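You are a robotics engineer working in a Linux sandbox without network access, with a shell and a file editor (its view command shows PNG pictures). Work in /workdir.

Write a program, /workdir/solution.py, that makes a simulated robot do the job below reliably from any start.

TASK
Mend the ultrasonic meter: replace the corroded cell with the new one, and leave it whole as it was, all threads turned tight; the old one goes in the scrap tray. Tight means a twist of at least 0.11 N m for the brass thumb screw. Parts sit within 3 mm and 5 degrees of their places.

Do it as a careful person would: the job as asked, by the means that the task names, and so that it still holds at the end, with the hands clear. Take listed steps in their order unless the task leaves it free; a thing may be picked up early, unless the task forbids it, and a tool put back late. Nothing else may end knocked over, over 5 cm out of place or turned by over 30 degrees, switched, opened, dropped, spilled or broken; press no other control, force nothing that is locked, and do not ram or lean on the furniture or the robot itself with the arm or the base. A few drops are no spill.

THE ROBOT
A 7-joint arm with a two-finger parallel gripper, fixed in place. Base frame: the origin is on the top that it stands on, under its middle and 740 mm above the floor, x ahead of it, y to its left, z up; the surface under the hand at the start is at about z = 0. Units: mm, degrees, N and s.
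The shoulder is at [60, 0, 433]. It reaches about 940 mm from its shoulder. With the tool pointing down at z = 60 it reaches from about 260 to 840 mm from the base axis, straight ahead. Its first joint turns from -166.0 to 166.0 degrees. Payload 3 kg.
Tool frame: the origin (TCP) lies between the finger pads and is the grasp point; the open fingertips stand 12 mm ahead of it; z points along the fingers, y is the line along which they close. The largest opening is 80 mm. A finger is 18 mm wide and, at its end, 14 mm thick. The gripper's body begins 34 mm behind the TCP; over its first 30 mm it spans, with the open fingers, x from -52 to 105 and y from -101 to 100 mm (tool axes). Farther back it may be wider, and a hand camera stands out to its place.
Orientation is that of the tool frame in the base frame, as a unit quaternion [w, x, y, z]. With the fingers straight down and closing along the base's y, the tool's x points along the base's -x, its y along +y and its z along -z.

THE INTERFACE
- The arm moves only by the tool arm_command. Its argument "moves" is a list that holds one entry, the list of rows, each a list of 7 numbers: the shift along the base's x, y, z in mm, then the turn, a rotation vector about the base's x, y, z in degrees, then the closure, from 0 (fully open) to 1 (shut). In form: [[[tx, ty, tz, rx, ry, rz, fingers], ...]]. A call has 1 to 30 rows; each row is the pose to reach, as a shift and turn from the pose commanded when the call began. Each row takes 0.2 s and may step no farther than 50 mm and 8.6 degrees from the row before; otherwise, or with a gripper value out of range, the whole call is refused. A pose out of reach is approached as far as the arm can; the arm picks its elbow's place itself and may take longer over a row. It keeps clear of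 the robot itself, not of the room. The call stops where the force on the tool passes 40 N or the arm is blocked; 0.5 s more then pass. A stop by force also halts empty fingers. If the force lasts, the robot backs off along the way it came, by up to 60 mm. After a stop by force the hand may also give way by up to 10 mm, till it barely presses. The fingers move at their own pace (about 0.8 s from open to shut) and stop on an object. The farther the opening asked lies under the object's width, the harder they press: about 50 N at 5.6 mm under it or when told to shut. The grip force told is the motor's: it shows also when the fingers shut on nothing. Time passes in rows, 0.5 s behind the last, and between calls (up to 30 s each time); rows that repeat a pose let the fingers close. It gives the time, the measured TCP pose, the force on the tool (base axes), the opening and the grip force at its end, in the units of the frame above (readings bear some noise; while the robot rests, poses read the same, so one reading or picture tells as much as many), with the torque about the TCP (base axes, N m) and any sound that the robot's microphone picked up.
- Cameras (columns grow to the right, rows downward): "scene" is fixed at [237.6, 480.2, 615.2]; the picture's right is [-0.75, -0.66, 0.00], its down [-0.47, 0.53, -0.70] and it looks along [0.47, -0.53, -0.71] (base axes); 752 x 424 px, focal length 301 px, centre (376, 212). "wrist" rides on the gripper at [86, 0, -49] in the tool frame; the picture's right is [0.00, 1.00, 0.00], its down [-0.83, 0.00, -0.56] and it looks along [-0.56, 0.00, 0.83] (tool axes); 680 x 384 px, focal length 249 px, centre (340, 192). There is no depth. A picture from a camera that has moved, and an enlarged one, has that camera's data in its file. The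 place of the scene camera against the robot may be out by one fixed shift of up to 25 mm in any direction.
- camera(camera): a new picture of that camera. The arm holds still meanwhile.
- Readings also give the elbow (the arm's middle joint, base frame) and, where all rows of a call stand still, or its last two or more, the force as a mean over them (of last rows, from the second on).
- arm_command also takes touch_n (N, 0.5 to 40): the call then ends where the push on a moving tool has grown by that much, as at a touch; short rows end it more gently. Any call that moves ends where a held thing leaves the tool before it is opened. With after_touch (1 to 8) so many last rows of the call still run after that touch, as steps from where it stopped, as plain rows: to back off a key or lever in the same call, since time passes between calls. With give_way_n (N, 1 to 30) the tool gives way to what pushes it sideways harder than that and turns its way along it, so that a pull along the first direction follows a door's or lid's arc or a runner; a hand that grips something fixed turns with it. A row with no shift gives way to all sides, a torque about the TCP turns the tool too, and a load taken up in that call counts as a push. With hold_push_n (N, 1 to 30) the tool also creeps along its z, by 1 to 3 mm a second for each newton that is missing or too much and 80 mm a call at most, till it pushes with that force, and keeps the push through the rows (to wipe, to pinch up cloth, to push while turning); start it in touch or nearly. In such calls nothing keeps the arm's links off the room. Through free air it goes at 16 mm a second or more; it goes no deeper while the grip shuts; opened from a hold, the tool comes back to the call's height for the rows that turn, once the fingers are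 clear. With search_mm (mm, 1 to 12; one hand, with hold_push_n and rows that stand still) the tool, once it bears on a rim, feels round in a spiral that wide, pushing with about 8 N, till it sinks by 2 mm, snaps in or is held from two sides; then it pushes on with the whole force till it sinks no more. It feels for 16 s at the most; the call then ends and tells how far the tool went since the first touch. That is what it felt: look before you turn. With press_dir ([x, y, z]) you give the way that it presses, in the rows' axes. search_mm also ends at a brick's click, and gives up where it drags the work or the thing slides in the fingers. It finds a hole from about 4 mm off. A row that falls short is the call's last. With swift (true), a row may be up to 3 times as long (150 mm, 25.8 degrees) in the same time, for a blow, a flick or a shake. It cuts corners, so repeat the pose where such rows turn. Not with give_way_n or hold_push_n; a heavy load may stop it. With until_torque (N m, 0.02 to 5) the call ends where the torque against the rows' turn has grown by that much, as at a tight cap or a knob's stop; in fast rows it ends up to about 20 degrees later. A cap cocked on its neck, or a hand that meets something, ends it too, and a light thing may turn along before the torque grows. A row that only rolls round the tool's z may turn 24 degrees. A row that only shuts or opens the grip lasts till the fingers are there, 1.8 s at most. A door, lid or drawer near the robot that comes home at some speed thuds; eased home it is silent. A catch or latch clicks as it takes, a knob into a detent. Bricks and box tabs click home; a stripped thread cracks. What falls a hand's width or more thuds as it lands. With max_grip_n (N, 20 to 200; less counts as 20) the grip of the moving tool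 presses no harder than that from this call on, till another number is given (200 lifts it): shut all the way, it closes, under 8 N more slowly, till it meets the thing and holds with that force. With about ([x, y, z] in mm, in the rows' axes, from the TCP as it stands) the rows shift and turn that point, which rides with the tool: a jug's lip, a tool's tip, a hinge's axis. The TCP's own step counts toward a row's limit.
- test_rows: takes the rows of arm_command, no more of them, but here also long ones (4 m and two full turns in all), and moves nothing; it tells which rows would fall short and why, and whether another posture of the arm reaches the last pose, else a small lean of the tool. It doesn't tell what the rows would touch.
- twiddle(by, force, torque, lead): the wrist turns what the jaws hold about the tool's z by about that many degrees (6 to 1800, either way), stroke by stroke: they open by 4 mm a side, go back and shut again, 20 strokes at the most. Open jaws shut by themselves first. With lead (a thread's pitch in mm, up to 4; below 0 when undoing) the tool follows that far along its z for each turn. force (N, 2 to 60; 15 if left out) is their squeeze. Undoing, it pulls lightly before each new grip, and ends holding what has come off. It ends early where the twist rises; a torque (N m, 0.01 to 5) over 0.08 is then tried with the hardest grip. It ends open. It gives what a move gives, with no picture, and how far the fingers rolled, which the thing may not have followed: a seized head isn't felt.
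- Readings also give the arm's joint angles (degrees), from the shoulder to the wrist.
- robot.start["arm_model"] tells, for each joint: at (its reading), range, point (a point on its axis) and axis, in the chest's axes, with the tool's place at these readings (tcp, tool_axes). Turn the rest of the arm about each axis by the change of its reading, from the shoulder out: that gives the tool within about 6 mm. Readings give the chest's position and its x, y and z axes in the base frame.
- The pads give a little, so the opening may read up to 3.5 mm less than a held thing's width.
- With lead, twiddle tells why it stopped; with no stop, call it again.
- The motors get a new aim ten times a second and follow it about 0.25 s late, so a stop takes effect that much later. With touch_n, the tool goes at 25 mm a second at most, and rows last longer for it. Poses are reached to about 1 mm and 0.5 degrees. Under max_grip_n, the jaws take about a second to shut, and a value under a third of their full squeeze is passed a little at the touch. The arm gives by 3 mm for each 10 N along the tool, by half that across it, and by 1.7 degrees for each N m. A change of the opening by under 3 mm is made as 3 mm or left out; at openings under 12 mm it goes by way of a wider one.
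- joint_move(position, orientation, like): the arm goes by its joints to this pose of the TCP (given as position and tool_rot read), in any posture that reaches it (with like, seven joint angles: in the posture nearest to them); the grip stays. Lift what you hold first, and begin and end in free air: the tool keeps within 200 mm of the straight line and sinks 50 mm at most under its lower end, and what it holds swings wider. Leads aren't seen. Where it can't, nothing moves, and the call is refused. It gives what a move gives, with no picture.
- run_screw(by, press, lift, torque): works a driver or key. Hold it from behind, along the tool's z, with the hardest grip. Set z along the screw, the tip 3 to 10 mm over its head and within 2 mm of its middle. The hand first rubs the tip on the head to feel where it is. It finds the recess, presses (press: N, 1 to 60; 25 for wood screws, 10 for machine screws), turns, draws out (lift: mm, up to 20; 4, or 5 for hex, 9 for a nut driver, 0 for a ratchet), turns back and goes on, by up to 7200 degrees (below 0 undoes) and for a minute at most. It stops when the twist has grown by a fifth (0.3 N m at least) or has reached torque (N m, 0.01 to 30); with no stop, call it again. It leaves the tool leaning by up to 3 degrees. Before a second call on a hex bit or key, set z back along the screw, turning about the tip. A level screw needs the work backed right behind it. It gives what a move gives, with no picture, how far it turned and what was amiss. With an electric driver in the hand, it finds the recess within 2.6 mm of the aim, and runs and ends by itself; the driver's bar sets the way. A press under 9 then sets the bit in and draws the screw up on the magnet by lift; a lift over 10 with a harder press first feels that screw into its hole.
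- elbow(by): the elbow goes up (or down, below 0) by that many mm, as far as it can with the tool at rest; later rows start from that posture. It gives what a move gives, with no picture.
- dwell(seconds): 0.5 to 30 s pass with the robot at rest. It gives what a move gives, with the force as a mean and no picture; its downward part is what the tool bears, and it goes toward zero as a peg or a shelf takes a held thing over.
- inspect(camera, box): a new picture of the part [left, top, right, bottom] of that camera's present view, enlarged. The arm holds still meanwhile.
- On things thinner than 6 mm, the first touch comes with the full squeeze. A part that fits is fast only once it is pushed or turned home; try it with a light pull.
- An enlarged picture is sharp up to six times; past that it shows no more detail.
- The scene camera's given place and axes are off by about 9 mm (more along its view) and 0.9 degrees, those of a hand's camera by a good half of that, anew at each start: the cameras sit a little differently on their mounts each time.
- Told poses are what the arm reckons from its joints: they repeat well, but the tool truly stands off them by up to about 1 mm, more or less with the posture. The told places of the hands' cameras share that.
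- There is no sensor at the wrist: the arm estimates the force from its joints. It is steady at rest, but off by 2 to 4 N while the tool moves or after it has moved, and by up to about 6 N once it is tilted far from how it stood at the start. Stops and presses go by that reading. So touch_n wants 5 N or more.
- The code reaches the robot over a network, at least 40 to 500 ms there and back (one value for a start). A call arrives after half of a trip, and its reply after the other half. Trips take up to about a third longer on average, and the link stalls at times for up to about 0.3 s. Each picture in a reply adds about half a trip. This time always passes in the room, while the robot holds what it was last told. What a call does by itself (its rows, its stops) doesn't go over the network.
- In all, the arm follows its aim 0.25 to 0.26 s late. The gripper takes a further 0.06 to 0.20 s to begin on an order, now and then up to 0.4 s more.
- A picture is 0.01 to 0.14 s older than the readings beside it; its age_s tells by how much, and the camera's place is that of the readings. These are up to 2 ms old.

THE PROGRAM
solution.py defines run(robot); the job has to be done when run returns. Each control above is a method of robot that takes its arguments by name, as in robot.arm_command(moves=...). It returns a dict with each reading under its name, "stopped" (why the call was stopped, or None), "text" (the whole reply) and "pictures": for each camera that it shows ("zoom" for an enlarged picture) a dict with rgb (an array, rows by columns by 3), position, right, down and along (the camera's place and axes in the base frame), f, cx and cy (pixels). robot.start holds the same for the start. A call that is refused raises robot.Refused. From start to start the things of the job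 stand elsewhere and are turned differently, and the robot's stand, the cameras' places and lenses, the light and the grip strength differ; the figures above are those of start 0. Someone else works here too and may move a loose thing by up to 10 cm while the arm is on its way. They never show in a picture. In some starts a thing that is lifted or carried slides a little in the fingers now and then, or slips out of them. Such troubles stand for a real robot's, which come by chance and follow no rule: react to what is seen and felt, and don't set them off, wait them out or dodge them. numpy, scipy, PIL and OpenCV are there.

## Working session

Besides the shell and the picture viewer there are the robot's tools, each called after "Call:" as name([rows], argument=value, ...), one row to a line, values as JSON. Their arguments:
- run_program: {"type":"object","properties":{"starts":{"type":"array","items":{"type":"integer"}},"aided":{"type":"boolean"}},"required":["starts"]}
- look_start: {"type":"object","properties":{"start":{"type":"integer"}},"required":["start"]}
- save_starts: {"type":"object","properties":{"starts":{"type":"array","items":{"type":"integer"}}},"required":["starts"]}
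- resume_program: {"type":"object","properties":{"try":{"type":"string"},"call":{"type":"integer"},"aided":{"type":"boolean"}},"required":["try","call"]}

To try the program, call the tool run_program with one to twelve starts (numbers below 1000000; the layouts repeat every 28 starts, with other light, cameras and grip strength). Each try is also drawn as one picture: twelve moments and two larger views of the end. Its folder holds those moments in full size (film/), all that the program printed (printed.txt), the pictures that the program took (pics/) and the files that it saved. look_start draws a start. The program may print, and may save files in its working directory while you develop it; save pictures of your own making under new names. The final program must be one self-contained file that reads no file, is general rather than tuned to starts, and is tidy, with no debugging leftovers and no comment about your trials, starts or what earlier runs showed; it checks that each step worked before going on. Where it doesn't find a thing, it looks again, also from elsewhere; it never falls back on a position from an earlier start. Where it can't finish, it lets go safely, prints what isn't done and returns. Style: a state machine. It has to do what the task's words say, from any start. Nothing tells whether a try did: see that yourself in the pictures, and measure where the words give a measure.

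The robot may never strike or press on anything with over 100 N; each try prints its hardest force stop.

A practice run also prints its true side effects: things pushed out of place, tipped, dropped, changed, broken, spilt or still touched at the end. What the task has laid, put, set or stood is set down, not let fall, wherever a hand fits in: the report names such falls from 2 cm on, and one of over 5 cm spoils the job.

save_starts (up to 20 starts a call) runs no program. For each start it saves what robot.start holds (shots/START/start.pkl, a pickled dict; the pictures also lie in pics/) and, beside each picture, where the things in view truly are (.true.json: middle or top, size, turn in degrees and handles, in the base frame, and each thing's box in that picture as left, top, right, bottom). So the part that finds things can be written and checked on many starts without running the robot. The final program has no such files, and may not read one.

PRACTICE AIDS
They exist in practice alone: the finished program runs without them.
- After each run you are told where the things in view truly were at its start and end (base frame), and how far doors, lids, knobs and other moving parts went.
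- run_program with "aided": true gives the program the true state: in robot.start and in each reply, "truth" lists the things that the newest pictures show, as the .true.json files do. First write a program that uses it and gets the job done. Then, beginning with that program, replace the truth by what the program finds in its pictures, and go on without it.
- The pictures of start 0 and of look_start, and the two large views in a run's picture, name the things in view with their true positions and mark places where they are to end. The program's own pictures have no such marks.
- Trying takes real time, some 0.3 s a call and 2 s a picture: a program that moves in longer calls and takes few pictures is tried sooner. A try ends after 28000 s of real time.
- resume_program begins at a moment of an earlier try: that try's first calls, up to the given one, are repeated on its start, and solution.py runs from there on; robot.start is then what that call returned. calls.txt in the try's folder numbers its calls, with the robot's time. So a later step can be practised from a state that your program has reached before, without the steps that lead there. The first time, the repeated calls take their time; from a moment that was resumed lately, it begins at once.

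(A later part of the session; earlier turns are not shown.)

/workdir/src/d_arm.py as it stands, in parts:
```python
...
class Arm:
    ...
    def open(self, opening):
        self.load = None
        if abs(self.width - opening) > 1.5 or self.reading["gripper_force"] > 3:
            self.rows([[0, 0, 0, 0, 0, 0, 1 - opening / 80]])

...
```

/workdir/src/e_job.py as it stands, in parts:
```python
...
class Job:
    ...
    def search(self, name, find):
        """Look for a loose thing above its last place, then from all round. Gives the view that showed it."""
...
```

```bash
cd /workdir && cat src/d_arm.py && cat build.sh
```

```text
# ---------------------------------------------------------------- the arm

class Blocked(Exception):
    """The arm met something, or found no way."""


class Stuck(Blocked):
    """The arm can't go on in its present posture."""


class Dropped(Exception):
    """The held thing has left the fingers; the arguments are its name and the pose from which it fell."""


class Unfinished(Exception):
    """The job can't be carried on."""


def azimuth(pose):
    return heading(place(pose)[:2] - SHOULDER)


def wrist_angle(tool):
    """About where the arm's last joint stands at that tool pose."""
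    return wrap(azimuth(tool) - yaw_of(tool) + 225.0) - 45.0


def tool_at(point, wrist):
    """The tool pointing down at a point, with the last joint at about that angle."""
    return level(*point, heading(np.asarray(point)[:2] - SHOULDER) + 180.0 - wrist) @ DOWN


def tool_for(model, joints):
    """The tool's pose at those joint angles, by the robot's model of its arm."""
    chain, tool = motion(z=SHOULDER_Z), motion(*model["tcp"])
    for point, axis, turn in zip(model["point"], model["axis"], np.subtract(joints, model["at"])):
        chain = chain @ motion(*point, *np.multiply(axis, turn)) @ inverse(motion(*point))
    tool[:3, :3] = np.transpose(model["tool_axes"])
    return chain @ tool


def wrist_frame(tool):
    """A frame on the tool's axis at the height of the wrist, with x away from the shoulder and z up the tool."""
    up, outward = -tool[:3, 2], np.append(place(tool)[:2] - SHOULDER, 0.0)
    left = unit(np.cross(up, outward))
    frame = np.eye(4)
    frame[:3] = np.stack([np.cross(left, up), left, up, place(tool) + WRIST_BEHIND * up], 1)
    return frame


def reachable(tool):
    wrist = apply(wrist_frame(tool), (-WRIST_INWARD, 0, 0))
    return (np.linalg.norm(wrist - (*SHOULDER, SHOULDER_Z)) < WRIST_REACH
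            and np.linalg.norm(place(tool)[:2] - SHOULDER) > 250
            and WRIST_ANGLES[0] <= wrist_angle(tool) <= WRIST_ANGLES[1])


def wrist_strain(tool):
    """A cost for turning the last joint far from the middle of its range."""
    off = abs(wrist_angle(tool) + 50)
    return off / 100 + max(off - 140, 0) / 4


def wrist_solids(tool):
    frame = wrist_frame(tool)
    return [(frame, box) for box in WRIST_BOXES]


def hand_solids(tool, opening, narrowest=None):
    return [(tool, box) for box in HAND_BOXES + finger_boxes(opening, narrowest)] + wrist_solids(tool)


def straight_way(start, end, step, turn=8.0):
    """Poses from start (left out) to end; the hand rolls the way round that its last joint allows."""
    roll = wrap(azimuth(end) - azimuth(start)) - (wrist_angle(end) - wrist_angle(start))
    if abs(wrap(yaw_of(end) - yaw_of(start))) < 20:
        roll = wrap(roll)
    lean = rotation_between(start, motion(rz=-roll) @ end)
    count = max(1, int(np.ceil(max(distance(start, end) / step, np.hypot(roll, np.linalg.norm(lean)) / turn))))
    shift_and_lean, spin = np.append(place(end) - place(start), lean), np.array([0, 0, 0, 0, 0, roll])
    return [stepped(stepped(start, share * shift_and_lean), share * spin) for share in np.arange(1, count + 1) / count]


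@dataclass
class Load:
    """What the hand holds: its name, its width between the pads, and its pose in the tool frame."""
    name: str
    width: float
    pose: np.ndarray


class Arm:
    """The robot's controls in terms of tool poses, with the newest readings."""

    def __init__(self, robot):
        self.robot = robot
        self.reading = robot.start
        self.aim = self.pose  # the commanded pose, from which rows count
        self.closure = 0.0
        self.load = None
        self.lens = robot.start["pictures"]["wrist"]
        self.mount = inverse(self.pose) @ told_pose(self.lens)
        self.mount_error = np.zeros(6)
        self.cast = None

    @property
    def pose(self):
        w, x, y, z = self.reading["tool_rot"]
        pose = np.eye(4)
        pose[:3, :3], pose[:3, 3] = Rotation.from_quat([x, y, z, w]).as_matrix(), self.reading["position"]
        return pose

    @property
    def width(self):
        return self.reading["grip_width"]

    @property
    def force(self):
        return np.array(self.reading["wrist_force"], float)

    @property
    def behind_mast(self):
        return self.reading["elbow"][0] < -130 and self.reading["elbow"][1] < 120

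    @property
    def elbow_lean(self):
        """How far the elbow stands out of the upright plane through the shoulder and the tool."""
        (x, y), (dx, dy) = self.reading["elbow"][:2] - SHOULDER, unit(place(self.pose)[:2] - SHOULDER)
        return abs(x * dy - y * dx)

    @property
    def held(self):
        """The pose of the held thing."""
        return self.pose @ self.load.pose

    def bringing(self, pose):
        """The tool pose that brings the held thing to a pose."""
        return pose @ inverse(self.load.pose)

    def holds(self, width):
        return self.reading["gripper_force"] > 3 and -4.5 < self.width - width < 4.5

    def solids(self, tool, opening=None):
        solids = hand_solids(tool, self.width if opening is None else opening)
        return solids + [(tool @ self.load.pose, SHAPES[self.load.name][0])] if self.load else solids

    def rows(self, rows, **options):
        """Run rows; gives why they were stopped, or None."""
        self.reading = self.robot.arm_command(moves=[[[float(value) for value in row] for row in rows]], **options)
        self.closure, aim = rows[-1][6], stepped(self.aim, rows[-1][:6])
        short = np.any(np.abs(step_between(aim, self.pose)) > 10)
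        if self.reading["stopped"] or short:
            self.aim = self.pose
        elif distance(aim, self.pose) < 1.5 and np.any(rows[-1][:6]):
            self.aim = stepped(aim, 0.25 * step_between(aim, self.pose))
        else:
            self.aim = aim
        if self.load and not self.holds(self.load.width):
            dropped, self.load = Dropped(self.load.name, self.held), None
            raise dropped
        if short and not self.reading["stopped"]:
            raise Stuck("the arm fell short")
        return self.reading["stopped"]

    def follow(self, poses, **options):
        """Go through closely spaced poses; gives why the arm stopped short, or None."""
        while poses:
            rows = []
            while poses and len(rows) < 29 and np.linalg.norm(rotation_between(self.aim, poses[0])) < 165:
                rows.append([*step_between(self.aim, poses[0]), self.closure])
                poses = poses[1:]
            stopped = self.rows(rows + rows[-1:], **options)
            if stopped:
                return stopped
        return None

    def move(self, *corners, step=40.0):
        """Go through free air by way of the corners."""
        starts = (self.aim,) + corners[:-1]
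        stopped = self.follow([pose for a, b in zip(starts, corners) for pose in straight_way(a, b, step)])
        if stopped and distance(self.pose, corners[-1]) > 3:
            raise Blocked(stopped)
        if distance(self.pose, self.aim) > 1.5:  # in free air the tool stands where it is commanded
            self.aim = self.pose

    def swing(self, goal, joints):
        """Go by the joints to a pose high in the air, in the posture nearest to those angles."""
        x, y, z, w = Rotation.from_matrix(goal[:3, :3]).as_quat().tolist()
        self.reading = self.robot.joint_move(position=place(goal).tolist(), orientation=[w, x, y, z],
                                             like=[float(angle) for angle in joints])
        self.aim = self.pose

    def pass_mast(self):
        """Bring an arm that lies behind the robot's mast to the front: stretch it, stand it up, fold it down."""
        first = np.array(self.reading["joint angles"])
        stretched = np.where(np.arange(7) == 3, 12, first)
        standing = np.where(np.arange(7) == 1, 0, stretched)
        postures = np.array([first, stretched, standing, (80, 0, 0, 12, 0, 55, 0), (80, 0, 0, 125, 0, 55, 0)])
        for start, end in zip(postures, postures[1:]):
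            for joints in np.linspace(start, end, 5)[1:]:
                self.swing(tool_for(self.robot.start["arm_model"], joints), joints)

    def lift_elbow(self, leeway):
        """Bring the elbow upright, clear of walls and mast, if it leans out more than the hand's roll accounts for."""
        if self.elbow_lean > leeway + 0.6 * abs(wrist_angle(self.pose) + 50):
            self.reading = self.robot.elbow(by=200)
            self.aim = self.pose

    def feel(self, goal, force, step=4.0):
        """Go slowly toward a pose until the push has grown by that force; gives the mm that are left."""
        self.follow(straight_way(self.aim, goal, step), touch_n=force)
        return distance(self.pose, goal)

    def open(self, opening):
        self.load = None
        if abs(self.width - opening) > 1.5 or self.reading["gripper_force"] > 3:
            self.rows([[0, 0, 0, 0, 0, 0, 1 - opening / 80]])

    def shut(self, force):
        self.rows([[0, 0, 0, 0, 0, 0, 1.0]], max_grip_n=force)

    def twiddle(self, **arguments):
        """Let the wrist turn a screw; gives the reply's words."""
        self.reading = self.robot.twiddle(**arguments)
        self.closure, self.aim = 1 - self.width / 80, self.pose
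        return self.reading["text"]

    def _view(self, picture):
        fingers = [(self.pose, grown(box, 1.0)) for box in finger_boxes(self.width)]
        return View(picture, self.mount_error, self.cast, fingers)

    def look(self):
        """A picture of the bench; what the hand holds counts as being in the way."""
        view = self._view(self.robot.camera(camera="wrist")["pictures"]["wrist"])
        if self.load:
            view.blockers.append((self.held, grown(SHAPES[self.load.name][0], 3)))
        return view

    def look_at(self, points):
        """An enlarged picture that takes in those points."""
        whole = View(self.lens)
        pixels = whole.project(points, self.pose @ self.mount @ motion(*self.mount_error))
        low, high = np.clip(pixels.min(0), 0, whole.size), np.clip(pixels.max(0), 0, whole.size)
        size = whole.size * np.clip(((high - low) / whole.size).max(), 0.2, 1.0)
        corner = np.clip((low + high - size) / 2, 0, whole.size - size)
        box = [int(value) for value in (*corner, *(corner + size))]
        return self._view(self.robot.inspect(camera="wrist", box=box)["pictures"]["zoom"])
#!/bin/bash
# build.sh [dev]
cd /workdir
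cat src/a_geom.py src/b_view.py src/c_find.py src/d_arm.py src/e_job.py > solution.py
if [ "$1" = dev ]; then cat src/z_dev.py >> solution.py; [ -n "$2" ] && echo "$2" >> solution.py; fi
python3 -c "import ast;ast.parse(open('solution.py').read())" && wc -l solution.py
```

```bash
cd /workdir && wc -l src/*.py && sed -n 1,420p src/e_job.py
```

```text
  197 src/a_geom.py
  210 src/b_view.py
  357 src/c_find.py
  249 src/d_arm.py
  703 src/e_job.py
  104 src/z_dev.py
 1820 total


# ---------------------------------------------------------------- ways to grasp

@dataclass
class Grasp:
    """A way to take a cell: the tool's pose in the cell's frame, and the cell's in the tool's once it is centred."""
    cost: float
    tool: np.ndarray
    opening: float
    width: float
    in_hand: np.ndarray


# opening, shift across the cell, turn about the upright, lean about the cell's axis, cost
SIDE_GRIPS = [(34, 0, 0, 0, 0), (25, 0, 0, 0, 1)] + [
    (opening, side * shift, side * turn, side * lean, cost) for side in (-1, 1)
    for opening, shift, turn, lean, cost in ((50, 12, 0, 0, 5), (76, 25, 0, 0, 8), (25, 0, 0, 10, 5),
                                             (40, 0, 25, 0, 6), (48, 0, 38, 0, 12))]
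# opening, shift along the cell, turn about the upright, cost
END_GRIPS = [(66, 0, 0, 0), (58, 0, 0, 1), (80, -11, 0, 4), (80, 11, 0, 4), (72, 0, -12, 6), (72, 0, 12, 6)]


@cache
def cell_grasps():
    """All the ways to take a lying cell, by its sides or by its ends, the plainest first."""
    grasps = []
    for facing, height, tilt, along in grid((0, 180), (4.5, 6, 7.5, 9), (0, -12, 12, -24, 24, -36, 36),
                                            (0, -4, 4, -11, 11, -18, 18)):
        hand = motion(rz=facing) @ motion(ry=tilt) @ motion(z=height) @ DOWN
        for opening, shift, turn, lean, cost in SIDE_GRIPS:
            grasps.append(Grasp(cost + height + abs(tilt) + abs(along) / 2,
                                motion(along, shift, rx=lean) @ motion(rz=turn) @ hand,
                                opening, 2 * CELL_RADIUS, inverse(motion(along) @ hand)))
    for facing, height, tilt, shift in grid((90, 270), (4.5, 7, 10, 13, 16), range(-48, 49, 6), (0, -6, 6)):
        above = motion(shift, z=height) @ DOWN
        for opening, along, turn, cost in END_GRIPS:
            grasps.append(Grasp(cost + height + abs(tilt) / 2 + 2 * abs(shift) + 12,
                                motion(along, rz=facing + turn) @ motion(ry=tilt) @ above,
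                                opening, CELL_LENGTH, inverse(motion(rz=facing) @ above)))
    return sorted(grasps, key=lambda grasp: grasp.cost)


def upright(pose):
    """The same long axis, rolled so that y is level."""
    return level(*place(pose), yaw_of(pose)) @ motion(ry=-np.degrees(np.arcsin(pose[2, 0])))


def from_above(frame, height):
    """The tool pointing down at that height of a frame, facing the way along its x that suits the wrist."""
    return min((frame @ motion(z=height, rz=facing) @ DOWN for facing in (0, 180)), key=wrist_strain)


def first_found(poses):
    return next((pose for pose in poses if pose is not None), None)


# ---------------------------------------------------------------- the job

TRAVEL_Z = 380.0
COVER_REST_Y, COVER_CARRY_Z, COVER_OPENING = 57.0, 105.0, 58.0
HOLDER_LEAN = 7.0
STROKE, STROKE_ROWS = 235.0, 10
TIGHT_TORQUES, FINAL_NIP = (0.15, 0.15, 0.125, 0.125), 28


class Job:
    """What is known of the bench, and one method for each state. A state returns the next one's name."""

    def __init__(self, robot):
        self.arm = Arm(robot)
        self.start_views = [View(picture) for picture in robot.start["pictures"].values()]
        self.meter = self.leaflet = None
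        self.things = dict.fromkeys(SHAPES)  # where each loose thing last was
        self.screws = {1: "tight", -1: "tight"}
        self.cover_state = "on"  # or "parked", "astray", "in the way"
        self.surveyed = self.old_pulled = self.old_binned = self.new_seated = False
        self.misses = 0  # close looks that showed no cell
        self.snags = []  # tool poses at which a cell could not be taken

    @property
    def wanted_cell(self):
        return "new cell" if self.old_binned else "old cell"

    @property
    def cover_home(self):
        return raised(self.meter, DECK_Z)

    @property
    def seat(self):
        """A cell's place in the holder, rolled so that the hand on it leans away from the parked cover."""
        return self.meter @ motion(z=CELL_SEAT_Z, rx=HOLDER_LEAN)

    def left_to_do(self):
        steps = [("the old cell is not in the scrap tray", self.old_binned),
                 ("the new cell is not in the meter", self.new_seated),
                 ("the cover is not on the meter", self.cover_state == "on"),
                 ("the thumb screws are not tight", all(state == "tight" for state in self.screws.values()))]
        return [words for words, done in steps if not done]

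    def choose_step(self):
        screws = set(self.screws.values())
        if not self.surveyed:
            return "locate_meter"
        if not self.new_seated:
            if screws != {"loose"}:
                return "undo_screw"
            if self.cover_state != "parked":
                return "fetch_cover"
            return "fetch_cell" if self.old_pulled else "pull_old_cell"
        if self.cover_state != "on":
            return "fetch_cover" if screws == {"loose"} else "undo_screw"
        if "loose" in screws:
            return "start_screw"
        return "tighten_screw" if "started" in screws else "withdraw"

    # ------------------------------------------------------------ getting about

    def obstacles(self, *without):
        """All that is known to be in the way, but for what is held and what is named."""
        without += (self.arm.load.name,) if self.arm.load else ()
        solids = [(np.eye(4), box) for box in ROBOT_STAND + [TABLE] * ("table" not in without)]
        solids += [(self.meter, box) for box in METER_PARTS + CELL_HOLDER + SCREW_STAND + PEG_STRIP]
        if self.leaflet is not None:
            solids += [(self.leaflet @ pose, box) for pose, box in leaflet_solids()]
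        for name, pose in self.things.items():
            if pose is not None and name not in without:
                solids += [(pose, box) for box in SHAPES[name]]
        return pack(solids)

    def room(self, tool, obstacles, opening=None):
        return gap(pack(self.arm.solids(tool, opening)), obstacles)

    def ways(self, start, goal):
        """Corners by which to get to a goal, the lowest first. A load may also go round an end of the meter."""
        yield [start, goal]
        for z in np.arange(max(start[2, 3], goal[2, 3]), TRAVEL_Z + 6, 6):
            first, last = raised(start, z - start[2, 3]), raised(goal, z - goal[2, 3])
            yield [first, last]
            for x in (-125, 125) if self.arm.load and z < 200 else ():
                corner = motion(*apply(self.meter, (x, -10, z)) - place(first)) @ first
                if reachable(corner) and distance(first, corner) + distance(corner, last) < distance(first, last) + 90:
                    yield [first, corner, last]

    def travel(self, goal):
        """Go to a pose by the lowest way that keeps clear of everything known."""
        start, obstacles = self.arm.pose, self.obstacles()
        margin, step = (15.0, 20.0) if self.arm.load else (8.0, 40.0)
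        if distance(start, goal) < 12:
            margin = max(min(margin, self.room(start, obstacles) - 1, self.room(goal, obstacles) - 1), 2.0)
        for way in self.ways(start, goal):
            poses = (pose for a, b in zip(way, way[1:]) for pose in straight_way(a, b, 12, 6))
            if all(self.room(pose, obstacles) > margin for pose in poses):
                break
        self.arm.move(*[pose for pose in way if min(distance(pose, start), distance(pose, goal)) > 1], goal, step=step)

    def lookout(self, point, z, wrist):
        """A clear pose at least that high above a point, drawn in toward the robot as far as the arm needs."""
        offset = np.asarray(point)[:2] - SHOULDER
        tool = tool_at((*(SHOULDER + np.clip(np.linalg.norm(offset), 330, 720) * unit(offset)), z), wrist)
        while self.meter is not None and tool[2, 3] < TRAVEL_Z and self.room(tool, self.obstacles()) < 20:
            tool = raised(tool, 20)
        return tool

    def search(self, name, find):
        """Look for a loose thing above its last place, then from all round. Gives the view that showed it."""
        last = self.things[name]
        spots = [] if last is None else [(place(last), last[2, 3] + 150, wrist_angle(self.arm.pose))]
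        spots += [] if last is None else [(place(last), 240, wrist) for wrist in (70, -50, -170)]
        spots += [(place(self.meter), 320, wrist) for wrist in (-170, -50, 70)]
        spots += [(apply(self.meter, (x, y, 0)), 280, wrist)
                  for x, y, wrist in ((220, 0, -170), (120, -150, -50), (-150, -120, 70), (-180, 90, -50),
                                      (90, 120, -170), (220, 0, 10), (0, -120, 60), (-100, 100, 60))]
        for point, z, wrist in spots:
            self.travel(self.lookout(point, z, np.clip(wrist, -170, 70)))
            view = self.arm.look()
            pose = find(view)
            if pose is not None:
                self.things[name] = pose
                return view
        raise Unfinished(f"the {name} was not found")

    def free_spot(self, yaws, z, opening):
        """A pose for the held thing on the open table in front of the meter, with its origin at height z."""
        load, obstacles, here = self.arm.load, self.obstacles("table"), place(self.arm.pose)[:2]
        others = [pose for name, pose in self.things.items()
                  if name in ("cover", self.wanted_cell) and name != load.name and pose is not None]
        choices = []
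        for x, y, yaw in grid(range(-240, 261, 20), range(-160, 61, 20), yaws):
            spot = self.meter @ level(x, y, z, yaw)
            tool, crowding = spot @ inverse(load.pose), sum(max(190 - distance(spot, other), 0) for other in others)
            choices.append((np.linalg.norm(place(spot)[:2] - here) + abs(yaw) + 3 * crowding
                            + 10 * wrist_strain(tool), tool))
        for margin in (14, 6):
            for _, tool in sorted(choices, key=lambda choice: choice[0]):
                if reachable(tool) and self.room(tool, obstacles, opening) > margin:
                    return tool @ load.pose
        raise Unfinished("there is no free place on the table")

    def take(self, tool, load):
        """Go down to a tool pose with open fingers and shut them on the thing."""
        arm = self.arm
        left = arm.feel(tool, 9)
        if left > 4:
            raise Blocked("the fingers met something on the way down")
        if left > 0.8 and arm.reading["stopped"]:
            arm.move(raised(arm.pose, 1))
        arm.shut(200)
        if not arm.holds(load.width):
            raise Blocked(f"the fingers did not close on the {load.name}")
        arm.load = load

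    def release(self, opening, rise):
        """Let go of the held thing and draw the hand up."""
        self.things[self.arm.load.name] = self.arm.held
        self.arm.open(opening)
        self.arm.move(raised(self.arm.pose, rise))

    def close_look(self, pose, box, margin):
        return self.arm.look_at(apply(pose, corners_of(grown(box, margin))))

    # ------------------------------------------------------------ getting to know the bench

    def locate_meter(self):
        arm = self.arm
        if arm.behind_mast:
            arm.pass_mast()
        spots = [place(pose) for view in self.start_views for score, pose in find_meter(view)[:2] if score > 0.75]
        arm.move(raised(arm.pose, max(TRAVEL_Z - arm.pose[2, 3], 0)))
        for spot, wrist in [(spot, 0.0) for spot in spots] + [(place(arm.pose), wrist) for wrist in (-45, 45, -135)]:
            arm.move(self.lookout(spot, TRAVEL_Z, wrist))
            for score, meter in find_meter(arm.look())[:2]:
                if score > 0.75 and self.confirm_meter(meter):
                    return "survey"
        raise Unfinished("the meter was not found")

    def confirm_meter(self, meter):
        """Look at a likely meter from another side; a drawing or a chance likeness doesn't stay in place."""
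        self.arm.move(self.lookout(place(meter), TRAVEL_Z, 65.0))
        view = self.arm.look()
        for score, again in find_meter(view)[:3]:
            if score > 0.75 and distance(again, meter) < 35 and abs(wrap(yaw_of(again) - yaw_of(meter))) < 12:
                self.set_meter(again)
                self.arm.cast = view.cast
                return True
        return False

    def set_meter(self, meter):
        self.meter = meter
        self.things.update({"cover": self.cover_home, "old cell": self.seat})

    def survey(self):
        arm, views = self.arm, []
        for wrist in (65.0, -55.0, -170.0):
            self.travel(self.lookout(place(self.meter), 340.0, wrist))
            arm.lift_elbow(50)
            views.append(arm.look())
        self.leaflet = find_leaflet(views, self.meter)
        self.calibrate_camera()
        for view in views:
            view.pose = view.told @ motion(*arm.mount_error)
        self.leaflet = find_leaflet(views, self.meter)
        self.things["scrap tray"] = first_found(find_tray(view) for view in views)
        self.things["new cell"] = first_found(find_cell(view, "new cell", self.meter, self.leaflet) for view in views)
        self.surveyed = True
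        return "choose_step"

    def calibrate_camera(self):
        arm, sightings = self.arm, []
        for wrist, x, z in ((-170, 75, 185), (-110, -35, 175), (-50, 75, 175), (10, -35, 190), (70, 75, 180)):
            self.travel(tool_at(apply(self.meter, (x, 45, z)), wrist))
            arm.lift_elbow(50)
            view = self.close_look(self.meter, (*LCD, LCD_Z, LCD_Z), 24)
            view.blockers += [(self.cover_home, box) for box in [grown(COVER_BOX, 1)] + HEAD_BOXES]
            rough = match_lcd(view, self.meter, 26, np.arange(-6, 6.1, 1.5))
            pose, share = fit_outline([view], lcd_outline, rough, (5, 5, 8, 1, 1, 3), (3, 1.5, 0.8), dark_line=True)
            if share > 0.7:
                sightings.append((view, pose))
        if len(sightings) < 3:
            raise Blocked("the display was not made out")
        arm.mount_error, meter = calibrate(sightings, self.meter)
        self.set_meter(meter)

    # ------------------------------------------------------------ the thumb screws

    def screw_pose(self, end, out, wrist):
        """The tool on the head of a screw that stands out by that many mm."""
        return tool_at(apply(self.meter, (end * SCREW_X, 0, DECK_Z + COVER_HEIGHT + 14 + out)), wrist)

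    def reach_screw(self, end, out, wrist):
        goal = self.screw_pose(end, out, wrist)
        self.arm.open(30)
        self.travel(raised(goal, 28))
        if self.arm.feel(goal, 9) > 3:
            raise Blocked("the fingers met something at a screw")

    def stroke(self, way, grip):
        """Grip the head, turn it (1 undoes, -1 tightens) along its thread, let go and roll back."""
        rise, opened = way * THREAD_PITCH * STROKE / 360, 1 - 28 / 80
        shares = np.arange(1, STROKE_ROWS + 1) / STROKE_ROWS
        turn = [[0, 0, rise * share, 0, 0, way * STROKE * share, 1.0] for share in shares]
        back = [[0, 0, rise, 0, 0, way * STROKE * (1 - share), opened] for share in (0, *shares, 1)]
        self.arm.shut(grip)
        if not self.arm.holds(2 * HEAD_RADIUS):
            raise Blocked("the fingers did not close on a screw's head")
        stopped = self.arm.rows(turn + turn[-1:] + back)
        if stopped:
            raise Blocked(stopped)

    def screw_is_held(self):
        """Try the screw between the fingers with a light pull."""
        arm = self.arm
        arm.shut(200)
        start = arm.aim
        held = arm.feel(raised(start, 3.5), 8, step=1.2) > 1.8
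        arm.open(28)
        arm.move(start)
        return held

    def leave_screw(self, end, state):
        self.screws[end] = state
        self.arm.move(raised(self.arm.pose, 28))
        return "choose_step"

    def undo_screw(self):
        end = next(end for end, state in self.screws.items() if state != "loose")
        fresh = self.screws[end] == "tight"
        self.reach_screw(end, 0 if fresh else THREAD_PITCH * THREAD_ANGLE / 360, 70)
        self.screws[end] = "started"
        for _ in range(int(THREAD_ANGLE / STROKE) if fresh else 0):
            self.stroke(1, 200)
        for _ in range(12):
            self.stroke(1, 200)
            if not self.screw_is_held():
                return self.leave_screw(end, "loose")
        raise Blocked("a screw does not come off its thread")

    def start_screw(self):
        end = next(end for end, state in self.screws.items() if state == "loose")
        self.reach_screw(end, THREAD_PITCH * THREAD_ANGLE / 360, -165)
        self.stroke(-1, 20)
        for _ in range(3):
            self.stroke(-1, 20)
            if self.screw_is_held():
                return self.leave_screw(end, "started")
        self.cover_state = "astray"
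        raise Blocked("a screw does not take its thread")

    def tighten_screw(self):
        arm = self.arm
        end = next(end for end, state in reversed(self.screws.items()) if state == "started")
        strokes = int(THREAD_ANGLE / STROKE) - 2
        self.reach_screw(end, THREAD_PITCH * strokes * STROKE / 360, -165)
        for _ in range(strokes):
            self.stroke(-1, 20)
        for torque in TIGHT_TORQUES:
            arm.move(self.screw_pose(end, 0.3, -100))
            words = arm.twiddle(by=720, force=15, torque=torque, lead=THREAD_PITCH)
            if "rose to the torque" in words:
                arm.shut(200)
                arm.follow([arm.aim @ motion(rz=turn) for turn in range(4, FINAL_NIP + 1, 4)])
                arm.open(30)
                return self.leave_screw(end, "tight")
        raise Blocked("a screw does not come tight")

    # ------------------------------------------------------------ the cover

    def measure_cover(self):
        """Look closely at the lying cover; gives whether it was made out."""
        guess = self.things["cover"]
        cover = fit_cover(self.close_look(guess, COVER_BOX, 10), guess, (5, 4, 4, 4, 5, 4))
        if cover is not None:
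            self.things["cover"] = cover
        return cover is not None

    def plan_cover_grasp(self):
        """The plainest tool pose on the cover that leaves the hand clear of all else."""
        cover, obstacles = self.things["cover"], self.obstacles("cover")
        for lean, along, height in grid((0, -7, 7, -14, 14, -21, 21), (0, -15, 15), (23, 27, 31)):
            tool = from_above(cover @ motion(along), height) @ motion(rx=lean)
            if reachable(tool) and gap(pack(hand_solids(tool, COVER_OPENING, COVER_WIDTH)), obstacles) > 1.5:
                return tool
        raise Blocked("the fingers find no room at the cover")

    def fetch_cover(self):
        arm, last = self.arm, self.things["cover"]
        arm.open(COVER_OPENING)
        if self.cover_state != "on":
            self.search("cover", lambda view: find_cover(view, last))
        if self.cover_state != "in the way":
            self.cover_state = "astray"
        if tilt_of(self.things["cover"]) > 42:
            return "right_cover"
        self.travel(raised(self.plan_cover_grasp(), 45, self.things["cover"][:3, 2]))
        if not self.measure_cover():
            return "fetch_cover"
        cover, grasp = self.things["cover"], self.plan_cover_grasp()
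        in_hand = inverse(grasp) @ cover
        arm.move(raised(grasp, 20, cover[:3, 2]))
        self.take(grasp, Load("cover", COVER_WIDTH, in_hand))
        if arm.feel(raised(arm.pose, 12), 14, step=2.5) > 4 and misfit(COVER_BOX, cover, self.cover_home) < 3:
            arm.move(grasp)
            self.release(COVER_OPENING, 30)
            self.cover_state, self.screws = "on", dict.fromkeys(self.screws, "started")
            return "choose_step"
        arm.move(raised(grasp, max(COVER_CARRY_Z - cover[2, 3], 12) if cover[2, 3] > 60 else 22), step=8)
        return "seat_cover" if self.new_seated and tilt_of(in_hand) < 3 else "park_cover"

    def right_cover(self):
        """Tip a cover that has fallen over back onto its rim, with one fingertip against its top."""
        arm, cover = self.arm, self.things["cover"]
        corners, back = apply(cover, corners_of(COVER_BOX)), unit(cover[:3, 2] * (1, 1, 0))
        middle = corners.mean(0)
        tool = from_above(level(*middle[:2], corners[:, 2].max(), yaw_of(cover)), FINGERTIP - 11)
        tool = raised(tool, ((corners - middle) @ back).max() + 5 - COVER_OPENING / 2, back)
        self.travel(raised(tool, 25))
        if arm.feel(tool, 9) < 4:
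            arm.feel(raised(tool, -68, back), 10)
        return "back_off"
```

```bash
cd /workdir && sed -n 420,703p src/e_job.py; cat x_probe_full.py | tail -60; sed -n 70,100p runs/068_start1015/log.txt
```

```text
    def measure_held_cover(self):
        guess = self.arm.held
        cover = fit_cover(self.close_look(guess, COVER_BOX, 8), guess, (8, 1.2, 5, 2, 8, 1.5))
        if cover is not None:
            self.arm.load.pose = inverse(self.arm.pose) @ cover

    def ease_cover(self, goal):
        """Level the cover and feel its way to a pose close by, looking how it lies in the fingers."""
        arm = self.arm
        for attempt in range(5):
            x, y, z = place(arm.held)
            arm.move(arm.bringing(level(x, y, max(z + attempt, goal[2, 3]), yaw_of(arm.held))), step=6)
            arm.feel(arm.bringing(goal), 10)
            self.measure_held_cover()
            if misfit(COVER_BOX, arm.held, goal) < 2:
                return
        raise Blocked("the cover does not get to its place")

    def set_cover_down(self, goal):
        """Carry the cover low and set it down; gives how far from that pose it then lies."""
        arm = self.arm
        over = raised(goal, COVER_CARRY_Z - goal[2, 3] if goal[2, 3] > 60 else 22)
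        if min(arm.held[2, 3], goal[2, 3]) < 60:
            self.travel(arm.bringing(raised(over, 10)))
        self.measure_held_cover()
        self.ease_cover(over)
        self.ease_cover(raised(goal, 9))
        arm.move(arm.bringing(raised(goal, 8)))
        down = arm.bringing(raised(goal, -1.5))
        if arm.feel(down, 12, step=2) > 4:
            arm.feel(down, 12, step=2)
        self.release(COVER_OPENING, 45)
        return misfit(COVER_BOX, self.things["cover"], goal) if self.measure_cover() else np.inf

    def park_cover(self):
        """The cover rests on the meter's flat top, a short way off, unless it has to go on the table."""
        if self.cover_state != "in the way" and self.arm.held[2, 3] > 60:
            goal = self.meter @ motion(y=COVER_REST_Y, z=LCD_Z)
        else:
            goal = self.free_spot((0,), 0, COVER_OPENING)
        if self.set_cover_down(goal) < 4:
            self.cover_state = "parked"
        return "choose_step"

    def seat_cover(self):
        if self.set_cover_down(self.cover_home) < 2.5:
            self.things["cover"], self.cover_state = self.cover_home, "on"
        return "choose_step"

    # ------------------------------------------------------------ the cells

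    def suits_holder(self, in_hand, width, obstacles, leeway=0):
        """Whether a cell that is held in that way can be pressed into the holder."""
        tool = self.seat @ inverse(in_hand)
        return (width < CELL_LENGTH and reachable(tool) and wrist_strain(tool) < 6 + leeway
                and tilt_of(tool) < 16 + 2 * leeway and gap(pack(hand_solids(tool, 25, width)), obstacles) > 1 - leeway)

    def grasp_risk(self, tool, opening, obstacles):
        """A cost for little room on the way down to a grasp, and for a pose that has failed before."""
        hand, wrist = pack(hand_solids(raised(tool, 3), opening, 0)), pack(wrist_solids(tool))
        failures = sum(distance(tool, snag) < 7 and abs(tool[:3, 1] @ snag[:3, 1]) > 0.99 for snag in self.snags)
        return 3 * max(3 - gap(hand, obstacles), 0) + max(40 - gap(wrist, obstacles), 0) / 2 + 15 * failures

    def plan_cell_grasp(self, name):
        """The plainest way to take a cell that leaves the hand clear of all else, or None."""
        cell, obstacles, best = self.things[name], self.obstacles(name), (np.inf, None)
        for grasp in cell_grasps():
            if grasp.cost > best[0]:
                break
            tool = cell @ grasp.tool
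            if reachable(tool) and gap(pack(hand_solids(tool, grasp.opening, 0)), obstacles) > 0.8:
                cost = grasp.cost + wrist_strain(tool) + self.grasp_risk(tool, grasp.opening, obstacles)
                if name == "new cell":
                    direct = self.suits_holder(grasp.in_hand, grasp.width, obstacles)
                    cost += wrist_strain(self.seat @ inverse(grasp.in_hand)) if direct else 14
                best = min(best, (cost, grasp), key=lambda plan: plan[0])
        return best[1]

    def in_tray(self, pose):
        tray = self.things["scrap tray"]
        return tray is not None and np.all(np.abs(place(inverse(tray) @ pose)) < (62, 42, TRAY_HEIGHT))

    def fetch_cell(self):
        arm, name = self.arm, self.wanted_cell
        far = self.search(name, lambda view: find_cell(view, name, self.meter, self.leaflet))
        rough, grasp = self.things[name], self.plan_cell_grasp(name)
        if name == "old cell" and self.in_tray(rough):
            return "check_tray"
        arm.open(grasp.opening if grasp else 50)
        over = raised(rough @ grasp.tool, 50) if grasp else self.lookout(place(rough), 80, wrist_angle(arm.pose))
        self.travel(raised(over, 20 * (self.misses % 3)))
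        near = self.close_look(rough, CELL_BOX, 18)
        cell = find_cell(near, name, self.meter, self.leaflet, [rough])
        if cell is None or distance(cell, rough) > 12:
            self.things[name] = rough if cell is None else cell
            self.misses += cell is None
            return "fetch_cell"
        cell, _ = fit_outline([near, far], cell_outline, cell, (4, 4, 4, .01, 5, 6), (3, 1.5, 1))
        self.things[name] = cell = upright(raised(cell, max(CELL_RADIUS - cell[2, 3], 0)))
        grasp = self.plan_cell_grasp(name)
        if grasp is None:
            if distance(cell, self.things["cover"]) < 190:
                self.cover_state = "in the way"
            raise Blocked(f"the fingers find no room at the {name}")
        tool = cell @ grasp.tool
        arm.open(grasp.opening)
        self.snags.append(tool)
        self.travel(raised(tool, 28))
        self.take(tool, Load(name, grasp.width, grasp.in_hand))
        self.snags.clear()
        arm.move(raised(tool, 25), step=8)
        return "insert_cell" if self.old_binned else "bin_old_cell"

    def pull_old_cell(self):
        grasp = from_above(self.seat, 4.5)
        self.arm.open(25)
        self.travel(raised(grasp, 28))
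        self.old_pulled = True
        self.take(grasp, Load("old cell", 2 * CELL_RADIUS, inverse(grasp) @ self.seat))
        self.arm.move(raised(grasp, 25), step=4)
        return "bin_old_cell"

    def plan_drop(self):
        """A tool pose that holds the cell just over the tray's floor."""
        arm, obstacles, choices = self.arm, self.obstacles("scrap tray"), []
        for x, y, yaw, tilt in grid((0, -22, 22), (0, -10, 10), range(0, 360, 15), (0, -10, 10, -20, 20)):
            z = TRAY_FLOOR + CELL_RADIUS + 3 + 26 * np.sin(np.radians(abs(tilt)))
            tool = arm.bringing(self.things["scrap tray"] @ level(x, y, z, yaw) @ motion(ry=tilt))
            roll = abs(wrist_angle(tool) - wrist_angle(arm.pose))
            across = abs(np.sin(np.radians(yaw))) * (20 if arm.load.width < CELL_LENGTH else 200)
            choices.append((abs(x) + 3 * abs(y) + 4 * abs(tilt) + 0.1 * roll + across + 3 * wrist_strain(tool), tool))
        for _, tool in sorted(choices, key=lambda choice: choice[0]):
            if reachable(tool) and self.room(tool, obstacles, arm.width + 9) > 6:
                return tool
        raise Blocked("the tray is out of reach")

    def bin_old_cell(self):
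        arm = self.arm
        if self.things["scrap tray"] is None:
            self.search("scrap tray", find_tray)
        drop = self.plan_drop()
        self.travel(self.lookout(place(drop) - 55 * drop[:3, 0], 120, wrist_angle(drop)))
        last, self.things["scrap tray"] = self.things["scrap tray"], find_tray(arm.look())
        if self.things["scrap tray"] is None or distance(last, self.things["scrap tray"]) > 15:
            return "bin_old_cell"
        drop = self.plan_drop()
        self.travel(raised(drop, 40))
        if arm.feel(drop, 7) > 15:
            raise Blocked("the cell met something over the tray")
        self.release(arm.width + 9, 100)
        return "check_tray"

    def check_tray(self):
        self.arm.open(COVER_OPENING)
        tray = self.things["scrap tray"]
        view = self.close_look(tray, TRAY_PARTS[-1], 25)
        floor = apply(tray, grid(range(-62, 63, 2), range(-42, 43, 2), [TRAY_FLOOR + CELL_RADIUS]))
        area = 4 * np.count_nonzero(view.sample(view.hue_map("brown"), view.project(floor)) > 0.06)
        self.old_binned = area > 120
        return "choose_step"

    def lay_cell_down(self):
        """Put the cell on the open table, where it can be taken as the holder needs."""
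        arm, opening = self.arm, self.arm.width + 10
        goal = arm.bringing(self.free_spot(range(-90, 91, 30), CELL_RADIUS + 0.5, opening))
        self.travel(raised(goal, 20))
        arm.feel(goal, 7)
        self.release(opening, 30)
        return "choose_step"

    def measure_held_cell(self):
        """See how the cell lies in the fingers; gives whether it can go into the holder like that."""
        arm = self.arm
        cell = fit_held_cell(self.close_look(arm.held, CELL_BOX, 10), arm.held)
        if cell is not None:
            arm.load.pose = inverse(arm.pose) @ cell
        return cell is not None and self.suits_holder(arm.load.pose, arm.load.width, self.obstacles(), leeway=2)

    def insert_cell(self):
        arm, seat = self.arm, self.seat
        if not self.suits_holder(arm.load.pose, arm.load.width, self.obstacles(), leeway=1):
            return "lay_cell_down"
        self.travel(arm.bringing(motion(*(-45 * self.meter[:3, 1])) @ raised(seat, 34)))
        for height in (34, 21):
            if not self.measure_held_cell():
                return "lay_cell_down"
            arm.move(arm.bringing(raised(seat, height)), step=15)
        self.measure_held_cell()
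        arm.move(arm.bringing(raised(seat, 19)))
        arm.feel(arm.bringing(raised(seat, -6)), 22, step=2.5)
        if arm.held[2, 3] > seat[2, 3] + 4:
            arm.move(raised(arm.pose, 20), step=5)
            return "insert_cell"
        arm.move(arm.pose)
        self.release(25, 25)
        return "check_cell"

    def check_cell(self):
        """Press the cell home with the shut fingertips, and see that it lies the right way round."""
        arm, seat = self.arm, upright(self.seat)
        on_top = from_above(seat, CELL_RADIUS + FINGERTIP)
        arm.open(6)
        arm.move(raised(on_top, 10))
        arm.feel(raised(on_top, -6), 18, step=2.5)
        proud = arm.pose[2, 3] - on_top[2, 3]
        arm.move(raised(on_top, 42))
        arm.open(COVER_OPENING)
        cell = find_cell(self.close_look(seat, CELL_BOX, 12), "new cell", self.meter, self.leaflet)
        self.new_seated = cell is not None and -3 < proud < 1.5 and misfit((-25, 25, 0, 0, 0, 0), cell, seat) < 3
        return "choose_step"

    # ------------------------------------------------------------ ending, and mishaps

    def withdraw(self):
        self.travel(self.lookout(place(self.meter), 280, -45))
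        return "done"

    def draw_clear(self):
        arm = self.arm
        if not arm.load and (arm.reading["gripper_force"] > 3 or arm.closure == 1):
            arm.open(np.clip(arm.width + 9, 25, 80))
        arm.follow(straight_way(arm.pose, raised(arm.pose, np.clip(TRAVEL_Z - arm.pose[2, 3], 0, 35)), 10))

    def back_off(self):
        """Get clear after a mishap; what is still held is set down, to be taken afresh."""
        if self.arm.load and self.arm.load.name == "cover":
            return "park_cover"
        self.draw_clear()
        self.arm.lift_elbow(120)
        return "lay_cell_down" if self.arm.load else "choose_step"

    def unwind_arm(self):
        """Take the hand high up and bring the arm back into its plain posture."""
        arm = self.arm
        self.draw_clear()
        with suppress(Stuck):
            arm.move(raised(arm.pose, max(TRAVEL_Z - arm.pose[2, 3], 0)))
        if arm.pose[2, 3] > LEAFLET_HEIGHT + 70:
            goal = self.lookout(place(arm.pose), TRAVEL_Z, np.clip(wrist_angle(arm.pose), -110, 20))
            arm.swing(goal, (azimuth(goal), 0, 0, 125, 0, 55, wrist_angle(goal)))
        return "back_off" if arm.load else "choose_step"

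    def give_up(self, mishaps):
        """Set down what is held, let go and take the hand away."""
        arm = self.arm
        with suppress(*mishaps):
            if arm.load:
                getattr(self, self.back_off())()
        with suppress(*mishaps):
            if arm.load:
                arm.feel(raised(arm.pose, FINGERTIP - arm.pose[2, 3]), 7)
                arm.open(min(arm.width + 10, 80))
        with suppress(*mishaps):
            self.draw_clear()


# Each state, and how often it may be entered before the job is given up.
STATES = {"locate_meter": 5, "survey": 3, "choose_step": 90, "undo_screw": 10, "fetch_cover": 16, "park_cover": 8,
          "pull_old_cell": 3, "bin_old_cell": 10, "check_tray": 5, "fetch_cell": 24, "lay_cell_down": 8,
          "insert_cell": 12, "check_cell": 6, "seat_cover": 8, "start_screw": 8, "tighten_screw": 6, "withdraw": 3,
          "back_off": 24, "right_cover": 4, "unwind_arm": 6}


def run(robot):
    job, state, visits = Job(robot), "locate_meter", Counter()
    setbacks = (Blocked, robot.Refused, ValueError, cv2.error)  # the last two come from fits that break down
    try:
        while state != "done":
            visits[state] += 1
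            if visits[state] > STATES[state]:
                raise Unfinished(f"the step {state} failed again and again")
            try:
                state = getattr(job, state)()
            except Dropped as dropped:
                name, pose = dropped.args
                job.things[name], state = pose, "back_off"
            except Stuck:
                state = "unwind_arm"
            except setbacks:
                state = "back_off"
    except Unfinished as reason:
        job.give_up(setbacks + (Dropped, Unfinished))
        print(f"Stopped: {reason}. Not done: {'; '.join(job.left_to_do()) or 'the hand is not back'}.")
        standing = np.where(np.arange(7) == 1, 0, stretched)
        postures = np.array([first, stretched, standing, (80, 0, 0, 12, 0, 55, 0), (80, 0, 0, 125, 0, 55, 0)])
        for start, end in zip(postures, postures[1:]):
            for joints in np.linspace(start, end, 5)[1:]:
                self.swing(tool_for(self.robot.start["arm_model"], joints), joints)

    def feel(self, goal, force, step=4.0):
        """Go slowly toward a pose until the push has grown by that force; gives the mm that are left."""
        self.follow(straight_way(self.aim, goal, step), touch_n=force)
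        return distance(self.pose, goal)

    def open(self, opening):
        self.load = None
        if abs(self.width - opening) > 1.5 or self.reading["gripper_force"] > 3:
            self.rows([[0, 0, 0, 0, 0, 0, 1 - opening / 80]])

    def shut(self, force):
        self.rows([[0, 0, 0, 0, 0, 0, 1.0]], max_grip_n=force)

    def twiddle(self, **arguments):
        """Let the wrist turn a screw; gives the reply's words."""
        self.reading = self.robot.twiddle(**arguments)
        self.closure, self.aim = 1 - self.width / 80, self.pose
        return self.reading["text"]

    def _view(self, picture):
        fingers = [(self.pose, grown(box, 1.0)) for box in finger_boxes(self.width)]
        return View(picture, self.mount_error, self.cast, fingers)

    def look(self):
        """A picture of the bench; what the hand holds counts as being in the way."""
        view = self._view(self.robot.camera(camera="wrist")["pictures"]["wrist"])
        if self.load:
            view.blockers.append((self.held, grown(SHAPES[self.load.name][0], 3)))
        return view

    def look_at(self, points):
        """An enlarged picture that takes in those points."""
        whole = View(self.lens)
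        pixels = whole.project(points, self.pose @ self.mount @ motion(*self.mount_error))
        low, high = np.clip(pixels.min(0), 0, whole.size), np.clip(pixels.max(0), 0, whole.size)
        size = whole.size * np.clip(((high - low) / whole.size).max(), 0.2, 1.0)
        corner = np.clip((low + high - size) / 2, 0, whole.size - size)
        box = [int(value) for value in (*corner, *(corner + size))]
        return self._view(self.robot.inspect(camera="wrist", box=box)["pictures"]["zoom"])

def run(robot):
    def screws():
        d=robot.camera(camera='wrist'); return d,[t for t in d['truth'] if 'screw' in t['name']]
    d,ts=screws()
    robot.start['pictures']=d['pictures']
    arm=Arm(robot); arm.closure=1-arm.width/80
    print([(t['centre'],t['yaw']) for t in ts])
    for t in ts:
        x,y,_=t['centre']; goal=tool_at((x,y,DECK_Z+COVER_HEIGHT+14.3),-100)
        arm.open(30); arm.move(raised(goal,40)); arm.feel(goal,9)
        for tq in (0.11,0.13,0.15):
            w=arm.twiddle(by=360,force=15,torque=tq,lead=0.7)
            print('  ',tq,w.split('chest axes')[1].split('\n',1)[1:],[(s['centre'],s['yaw']) for s in screws()[1]])
        arm.open(30); arm.move(raised(goal,60))
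 477.6 fit_cover (105.1 587.9 114.2 y-135.0 p0.6 r-0.2) guess (104.5 588.2 115.3 y-135.0 p0.3 r-0.2)   TRUE ery cover [105.0, 588.0, 129.0] y-135.0 t0
 480.7 fit_cover (104.3 588.6 104.9 y-135.0 p0.1 r-0.5) guess (104.8 588.8 104.4 y-135.0 p0.1 r-0.2)   TRUE ery cover [104.0, 588.0, 119.0] y-135.0 t0
 485.2 fit_cover (105.2 589.2 87.0 y-135.0 p-0.3 r0.2) guess (104.9 589.2 87.3 y-135.0 p-0.4 r-0.2)   TRUE ery cover [105.0, 589.0, 102.0] y-135.0 t1
 492.4 fit_cover (104.4 588.3 77.6 y-134.8 p0.0 r0.0) guess (104.5 588.5 77.8 y-134.8 p0.3 r0.0)   TRUE ery cover [104.0, 588.0, 92.0] y-135.0 t0
 492.4 == start_screw (call 234)
     #244 arm_command t521.8 p[73.5, 557.5, 123.1] F[-0.6, -0.2, -0.1] w16.8 g45.4 J7 -127 stopped in row 4: the force on the tool changed by as much as was aske 
 524.3 screw_is_held True 
 525.4 leave_screw (1, 'started')   TRUE umb screw [136.0, 620.0, 101.0] y104.0 t0 | umb screw [74.0, 557.0, 100.0] y-38.0 t0
 525.4 == start_screw (call 247)
     #256 arm_command t548.3 p[135.9, 620.4, 123.9] F[-0.2, -0.6, -1.4] w16.8 g45.1 J7 -132 stopped in row 4: the force on the tool changed by as much as was aske 
 550.8 screw_is_held True 
 551.9 leave_screw (-1, 'started')   TRUE umb screw [136.0, 620.0, 100.0] y-6.0 t0 | umb screw [74.0, 557.0, 100.0] y-38.0 t0
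 551.9 == tighten_screw (call 259)
     #278 twiddle t627.5 p[135.6, 620.2, 119.1] F[-0.1, 0.9, -1.1] w28.1 g0.0 J7 35 the twist at the wrist rose to the torque asked for 
 627.5 twiddle ['fingers rolled: 85.0\nstrokes: 3\nstopped: the twist at the wrist rose to the torque asked for']   TRUE umb screw [136.0, 620.0, 97.0] y78.0 t0 | umb screw [74.0, 557.0, 100.0] y-38.0 t0
 633.3 leave_screw (-1, 'tight')   TRUE umb screw [136.0, 620.0, 97.0] y62.0 t0 | umb screw [74.0, 557.0, 100.0] y-38.0 t0
 633.3 == tighten_screw (call 282)
     #301 twiddle t725.4 p[73.6, 557.4, 119.2] F[0.5, 0.0, 0.1] w28.1 g0.1 J7 -15 the twist at the wrist rose to the torque asked for 
 725.4 twiddle ['fingers rolled: 234.0\nstrokes: 4\nstopped: the twist at the wrist rose to the torque asked for']   TRUE umb screw [136.0, 620.0, 97.0] y62.0 t0 | umb screw [74.0, 557.0, 97.0] y49.0 t0
 731.2 leave_screw (1, 'tight')   TRUE umb screw [136.0, 620.0, 97.0] y62.0 t0 | umb screw [74.0, 557.0, 97.0] y29.0 t0
 731.2 == withdraw (call 305)
END (104.8 588.6 0.0 y-134.9 p-0.0 r0.0) ery cover [104.0, 588.0, 92.0] y-135.0 t0 | new cell [105.0, 588.0, 91.0] y-135.0 t6 | crap tray [354.0, 665.0, 15.0] y-135.0 t0 | oded cell [346.0, 671.0, 13.0] y-135.0 t3 | umb screw [136.0, 620.0, 97.0] y62.0 t0 | umb screw [74.0, 557.0, 97.0] y29.0 t0
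```

```bash
cd /workdir && cp solution.py bak/dev_1425.py && cp x_probe_full.py solution.py && tail -5 runs/068_start1015/calls.txt
```

```text
302 726.6 s arm_command
303 728.9 s arm_command
304 730.1 s arm_command
305 731.2 s arm_command
306 733.2 s arm_command
```

Call:
resume_program(try="runs/068_start1015", call=306, aided=true)

```text
start 1015: the program ran to its end; ended at 932 s after 22 calls; force stops 0; side effects: none; picture: runs/069_start1015/film.png
truly, at the start (base frame, mm): white battery cover middle [105.0, 588.0, 92.0], turned -135.0 degrees; new cell middle [111.0, 457.0, 9.0], turned -146.0 degrees; brass thumb screw middle [136.0, 620.0, 97.0], turned -135.0 degrees; brass thumb screw middle [74.0, 557.0, 97.0], turned -135.0 degrees; scrap tray top [354.0, 665.0, 4.0], turned 45.0 degrees
truly, at the end (base frame, mm): white battery cover middle [104.0, 588.0, 92.0], turned -135.0 degrees; brass thumb screw middle [136.0, 620.0, 97.0], turned 61.0 degrees; brass thumb screw middle [74.0, 557.0, 97.0], turned 25.0 degrees; corroded cell middle [346.0, 671.0, 13.0], turned -135.0 degrees; scrap tray top [354.0, 665.0, 4.0], turned 45.0 degrees; leaflet middle [231.0, 378.0, 133.0], turned -131.0 degrees; scrap tray middle [354.0, 665.0, 15.0], turned -135.0 degrees
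[([136.0, 620.0, 97.0], 62.0), ([74.0, 557.0, 97.0], 29.0)]
   0.11 ['fingers rolled: 1.0\nstrokes: 2\nstopped: the twist at the wrist rose to the torque asked for'] [([136.0, 620.0, 97.0], 62.0), ([74.0, 557.0, 97.0], 29.0)]
   0.13 ['fingers rolled: 2.0\nstrokes: 2\nstopped: the twist at the wrist rose to the torque asked for'] [([136.0, 620.0, 97.0], 62.0), ([74.0, 557.0, 97.0], 29.0)]
   0.15 ['fingers rolled: 245.0\nstrokes: 4\nstopped: the twist at the wrist rose to the torque asked for'] [([136.0, 620.0, 97.0], 61.0), ([74.0, 557.0, 97.0], 29.0)]
   0.11 ['fingers rolled: 291.0\nstrokes: 7\nstopped: the twist at the wrist rose to the torque asked for'] [([136.0, 620.0, 97.0], 61.0), ([74.0, 557.0, 97.0], 27.0)]
   0.13 ['fingers rolled: 2.0\nstrokes: 2\nstopped: the twist at the wrist rose to the torque asked for'] [([136.0, 620.0, 97.0], 61.0), ([74.0, 557.0, 97.0], 27.0)]
   0.15 ['fingers rolled: 329.0\nstrokes: 8'] [([136.0, 620.0, 97.0], 61.0), ([74.0, 557.0, 97.0], 25.0)]
```

```bash
cd /workdir && cat > t29.py <<'EOF'
import sys,re,glob
def wrap(a): return (a+180)%360-180
for run in sys.argv[1:]:
  for d in sorted(glob.glob(f'runs/{run}_start*')):
    try: L=open(d+'/log.txt').read().splitlines()
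    except: continue
    end=[l for l in L if l.startswith('END')]
    if not end: continue
    m=re.search(r'cover \[[^\]]*\] y(-?[\d.]+)',end[0]); cy=float(m.group(1)) if m else 0
    g=[float(x) for l in L for x in re.findall(r'w16\.\d g([\d.]+)',l)]
    out=[];tw=None
    for l in L:
        if ' twiddle [' in l:
            tw=[float(x) for x in re.findall(r'screw \[[^\]]*\] y(-?[\d.]+)',l)]; roll=re.search(r'rolled: ([\d.]+)',l).group(1)
        if "'tight')" in l and tw:
            fin=[float(x) for x in re.findall(r'screw \[[^\]]*\] y(-?[\d.]+)',l)]
            k=max(range(len(fin)),key=lambda i:abs(wrap(tw[i]-fin[i]))) if len(fin)==len(tw) else 0
            out.append(f"{(tw[k]-cy)%360:.0f}->{(fin[k]-cy)%360:.0f} ({wrap(tw[k]-fin[k]):.0f})")
    print(d.split('/')[1], f"grip {max(g) if g else 0:.0f}", out)
EOF
python3 t29.py 048 063 067 068
```

```text
063_start1000 grip 48 []
063_start1004 grip 45 []
063_start1006 grip 43 []
063_start1015 grip 46 []
063_start1017 grip 41 []
063_start1025 grip 38 []
063_start1026 grip 42 []
067_start1002 grip 40 ['176->158 (18)', '166->152 (14)']
067_start1004 grip 44 ['166->151 (15)', '165->150 (15)']
067_start1006 grip 42 ['177->155 (22)', '164->151 (13)']
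067_start1015 grip 45 ['167->149 (18)', '160->146 (14)']
067_start1019 grip 44 ['177->157 (20)', '164->153 (11)']
067_start1020 grip 45 ['171->156 (15)', '172->154 (18)']
067_start1022 grip 0 ['170->156 (14)', '164->154 (10)']
067_start1023 grip 44 ['166->153 (13)', '165->148 (17)']
067_start1025 grip 38 ['161->152 (9)', '164->152 (12)']
067_start1026 grip 0 ['172->156 (16)', '165->150 (15)']
067_start34 grip 38 ['163->151 (12)', '162->150 (12)']
067_start35 grip 0 ['161->153 (8)', '159->149 (10)']
068_start1000 grip 47 ['170->151 (19)', '164->150 (14)']
068_start1001 grip 38 ['160->150 (10)', '162->147 (15)']
068_start1006 grip 42 ['165->151 (14)', '165->150 (15)']
068_start1012 grip 40 ['163->152 (11)', '165->153 (12)']
068_start1015 grip 45 ['213->197 (16)', '184->164 (20)']
068_start1019 grip 44 ['173->156 (17)', '165->155 (10)']
068_start1020 grip 45 ['168->155 (13)', '165->152 (13)']
068_start1025 grip 38 ['164->153 (11)', '169->154 (15)']
068_start1026 grip 0 ['171->158 (13)', '171->154 (17)']
068_start1027 grip 43 ['172->153 (19)', '168->147 (21)']
068_start34 grip 38 ['162->151 (11)', '161->149 (12)']
068_start35 grip 40 ['164->155 (9)', '170->154 (16)']
```

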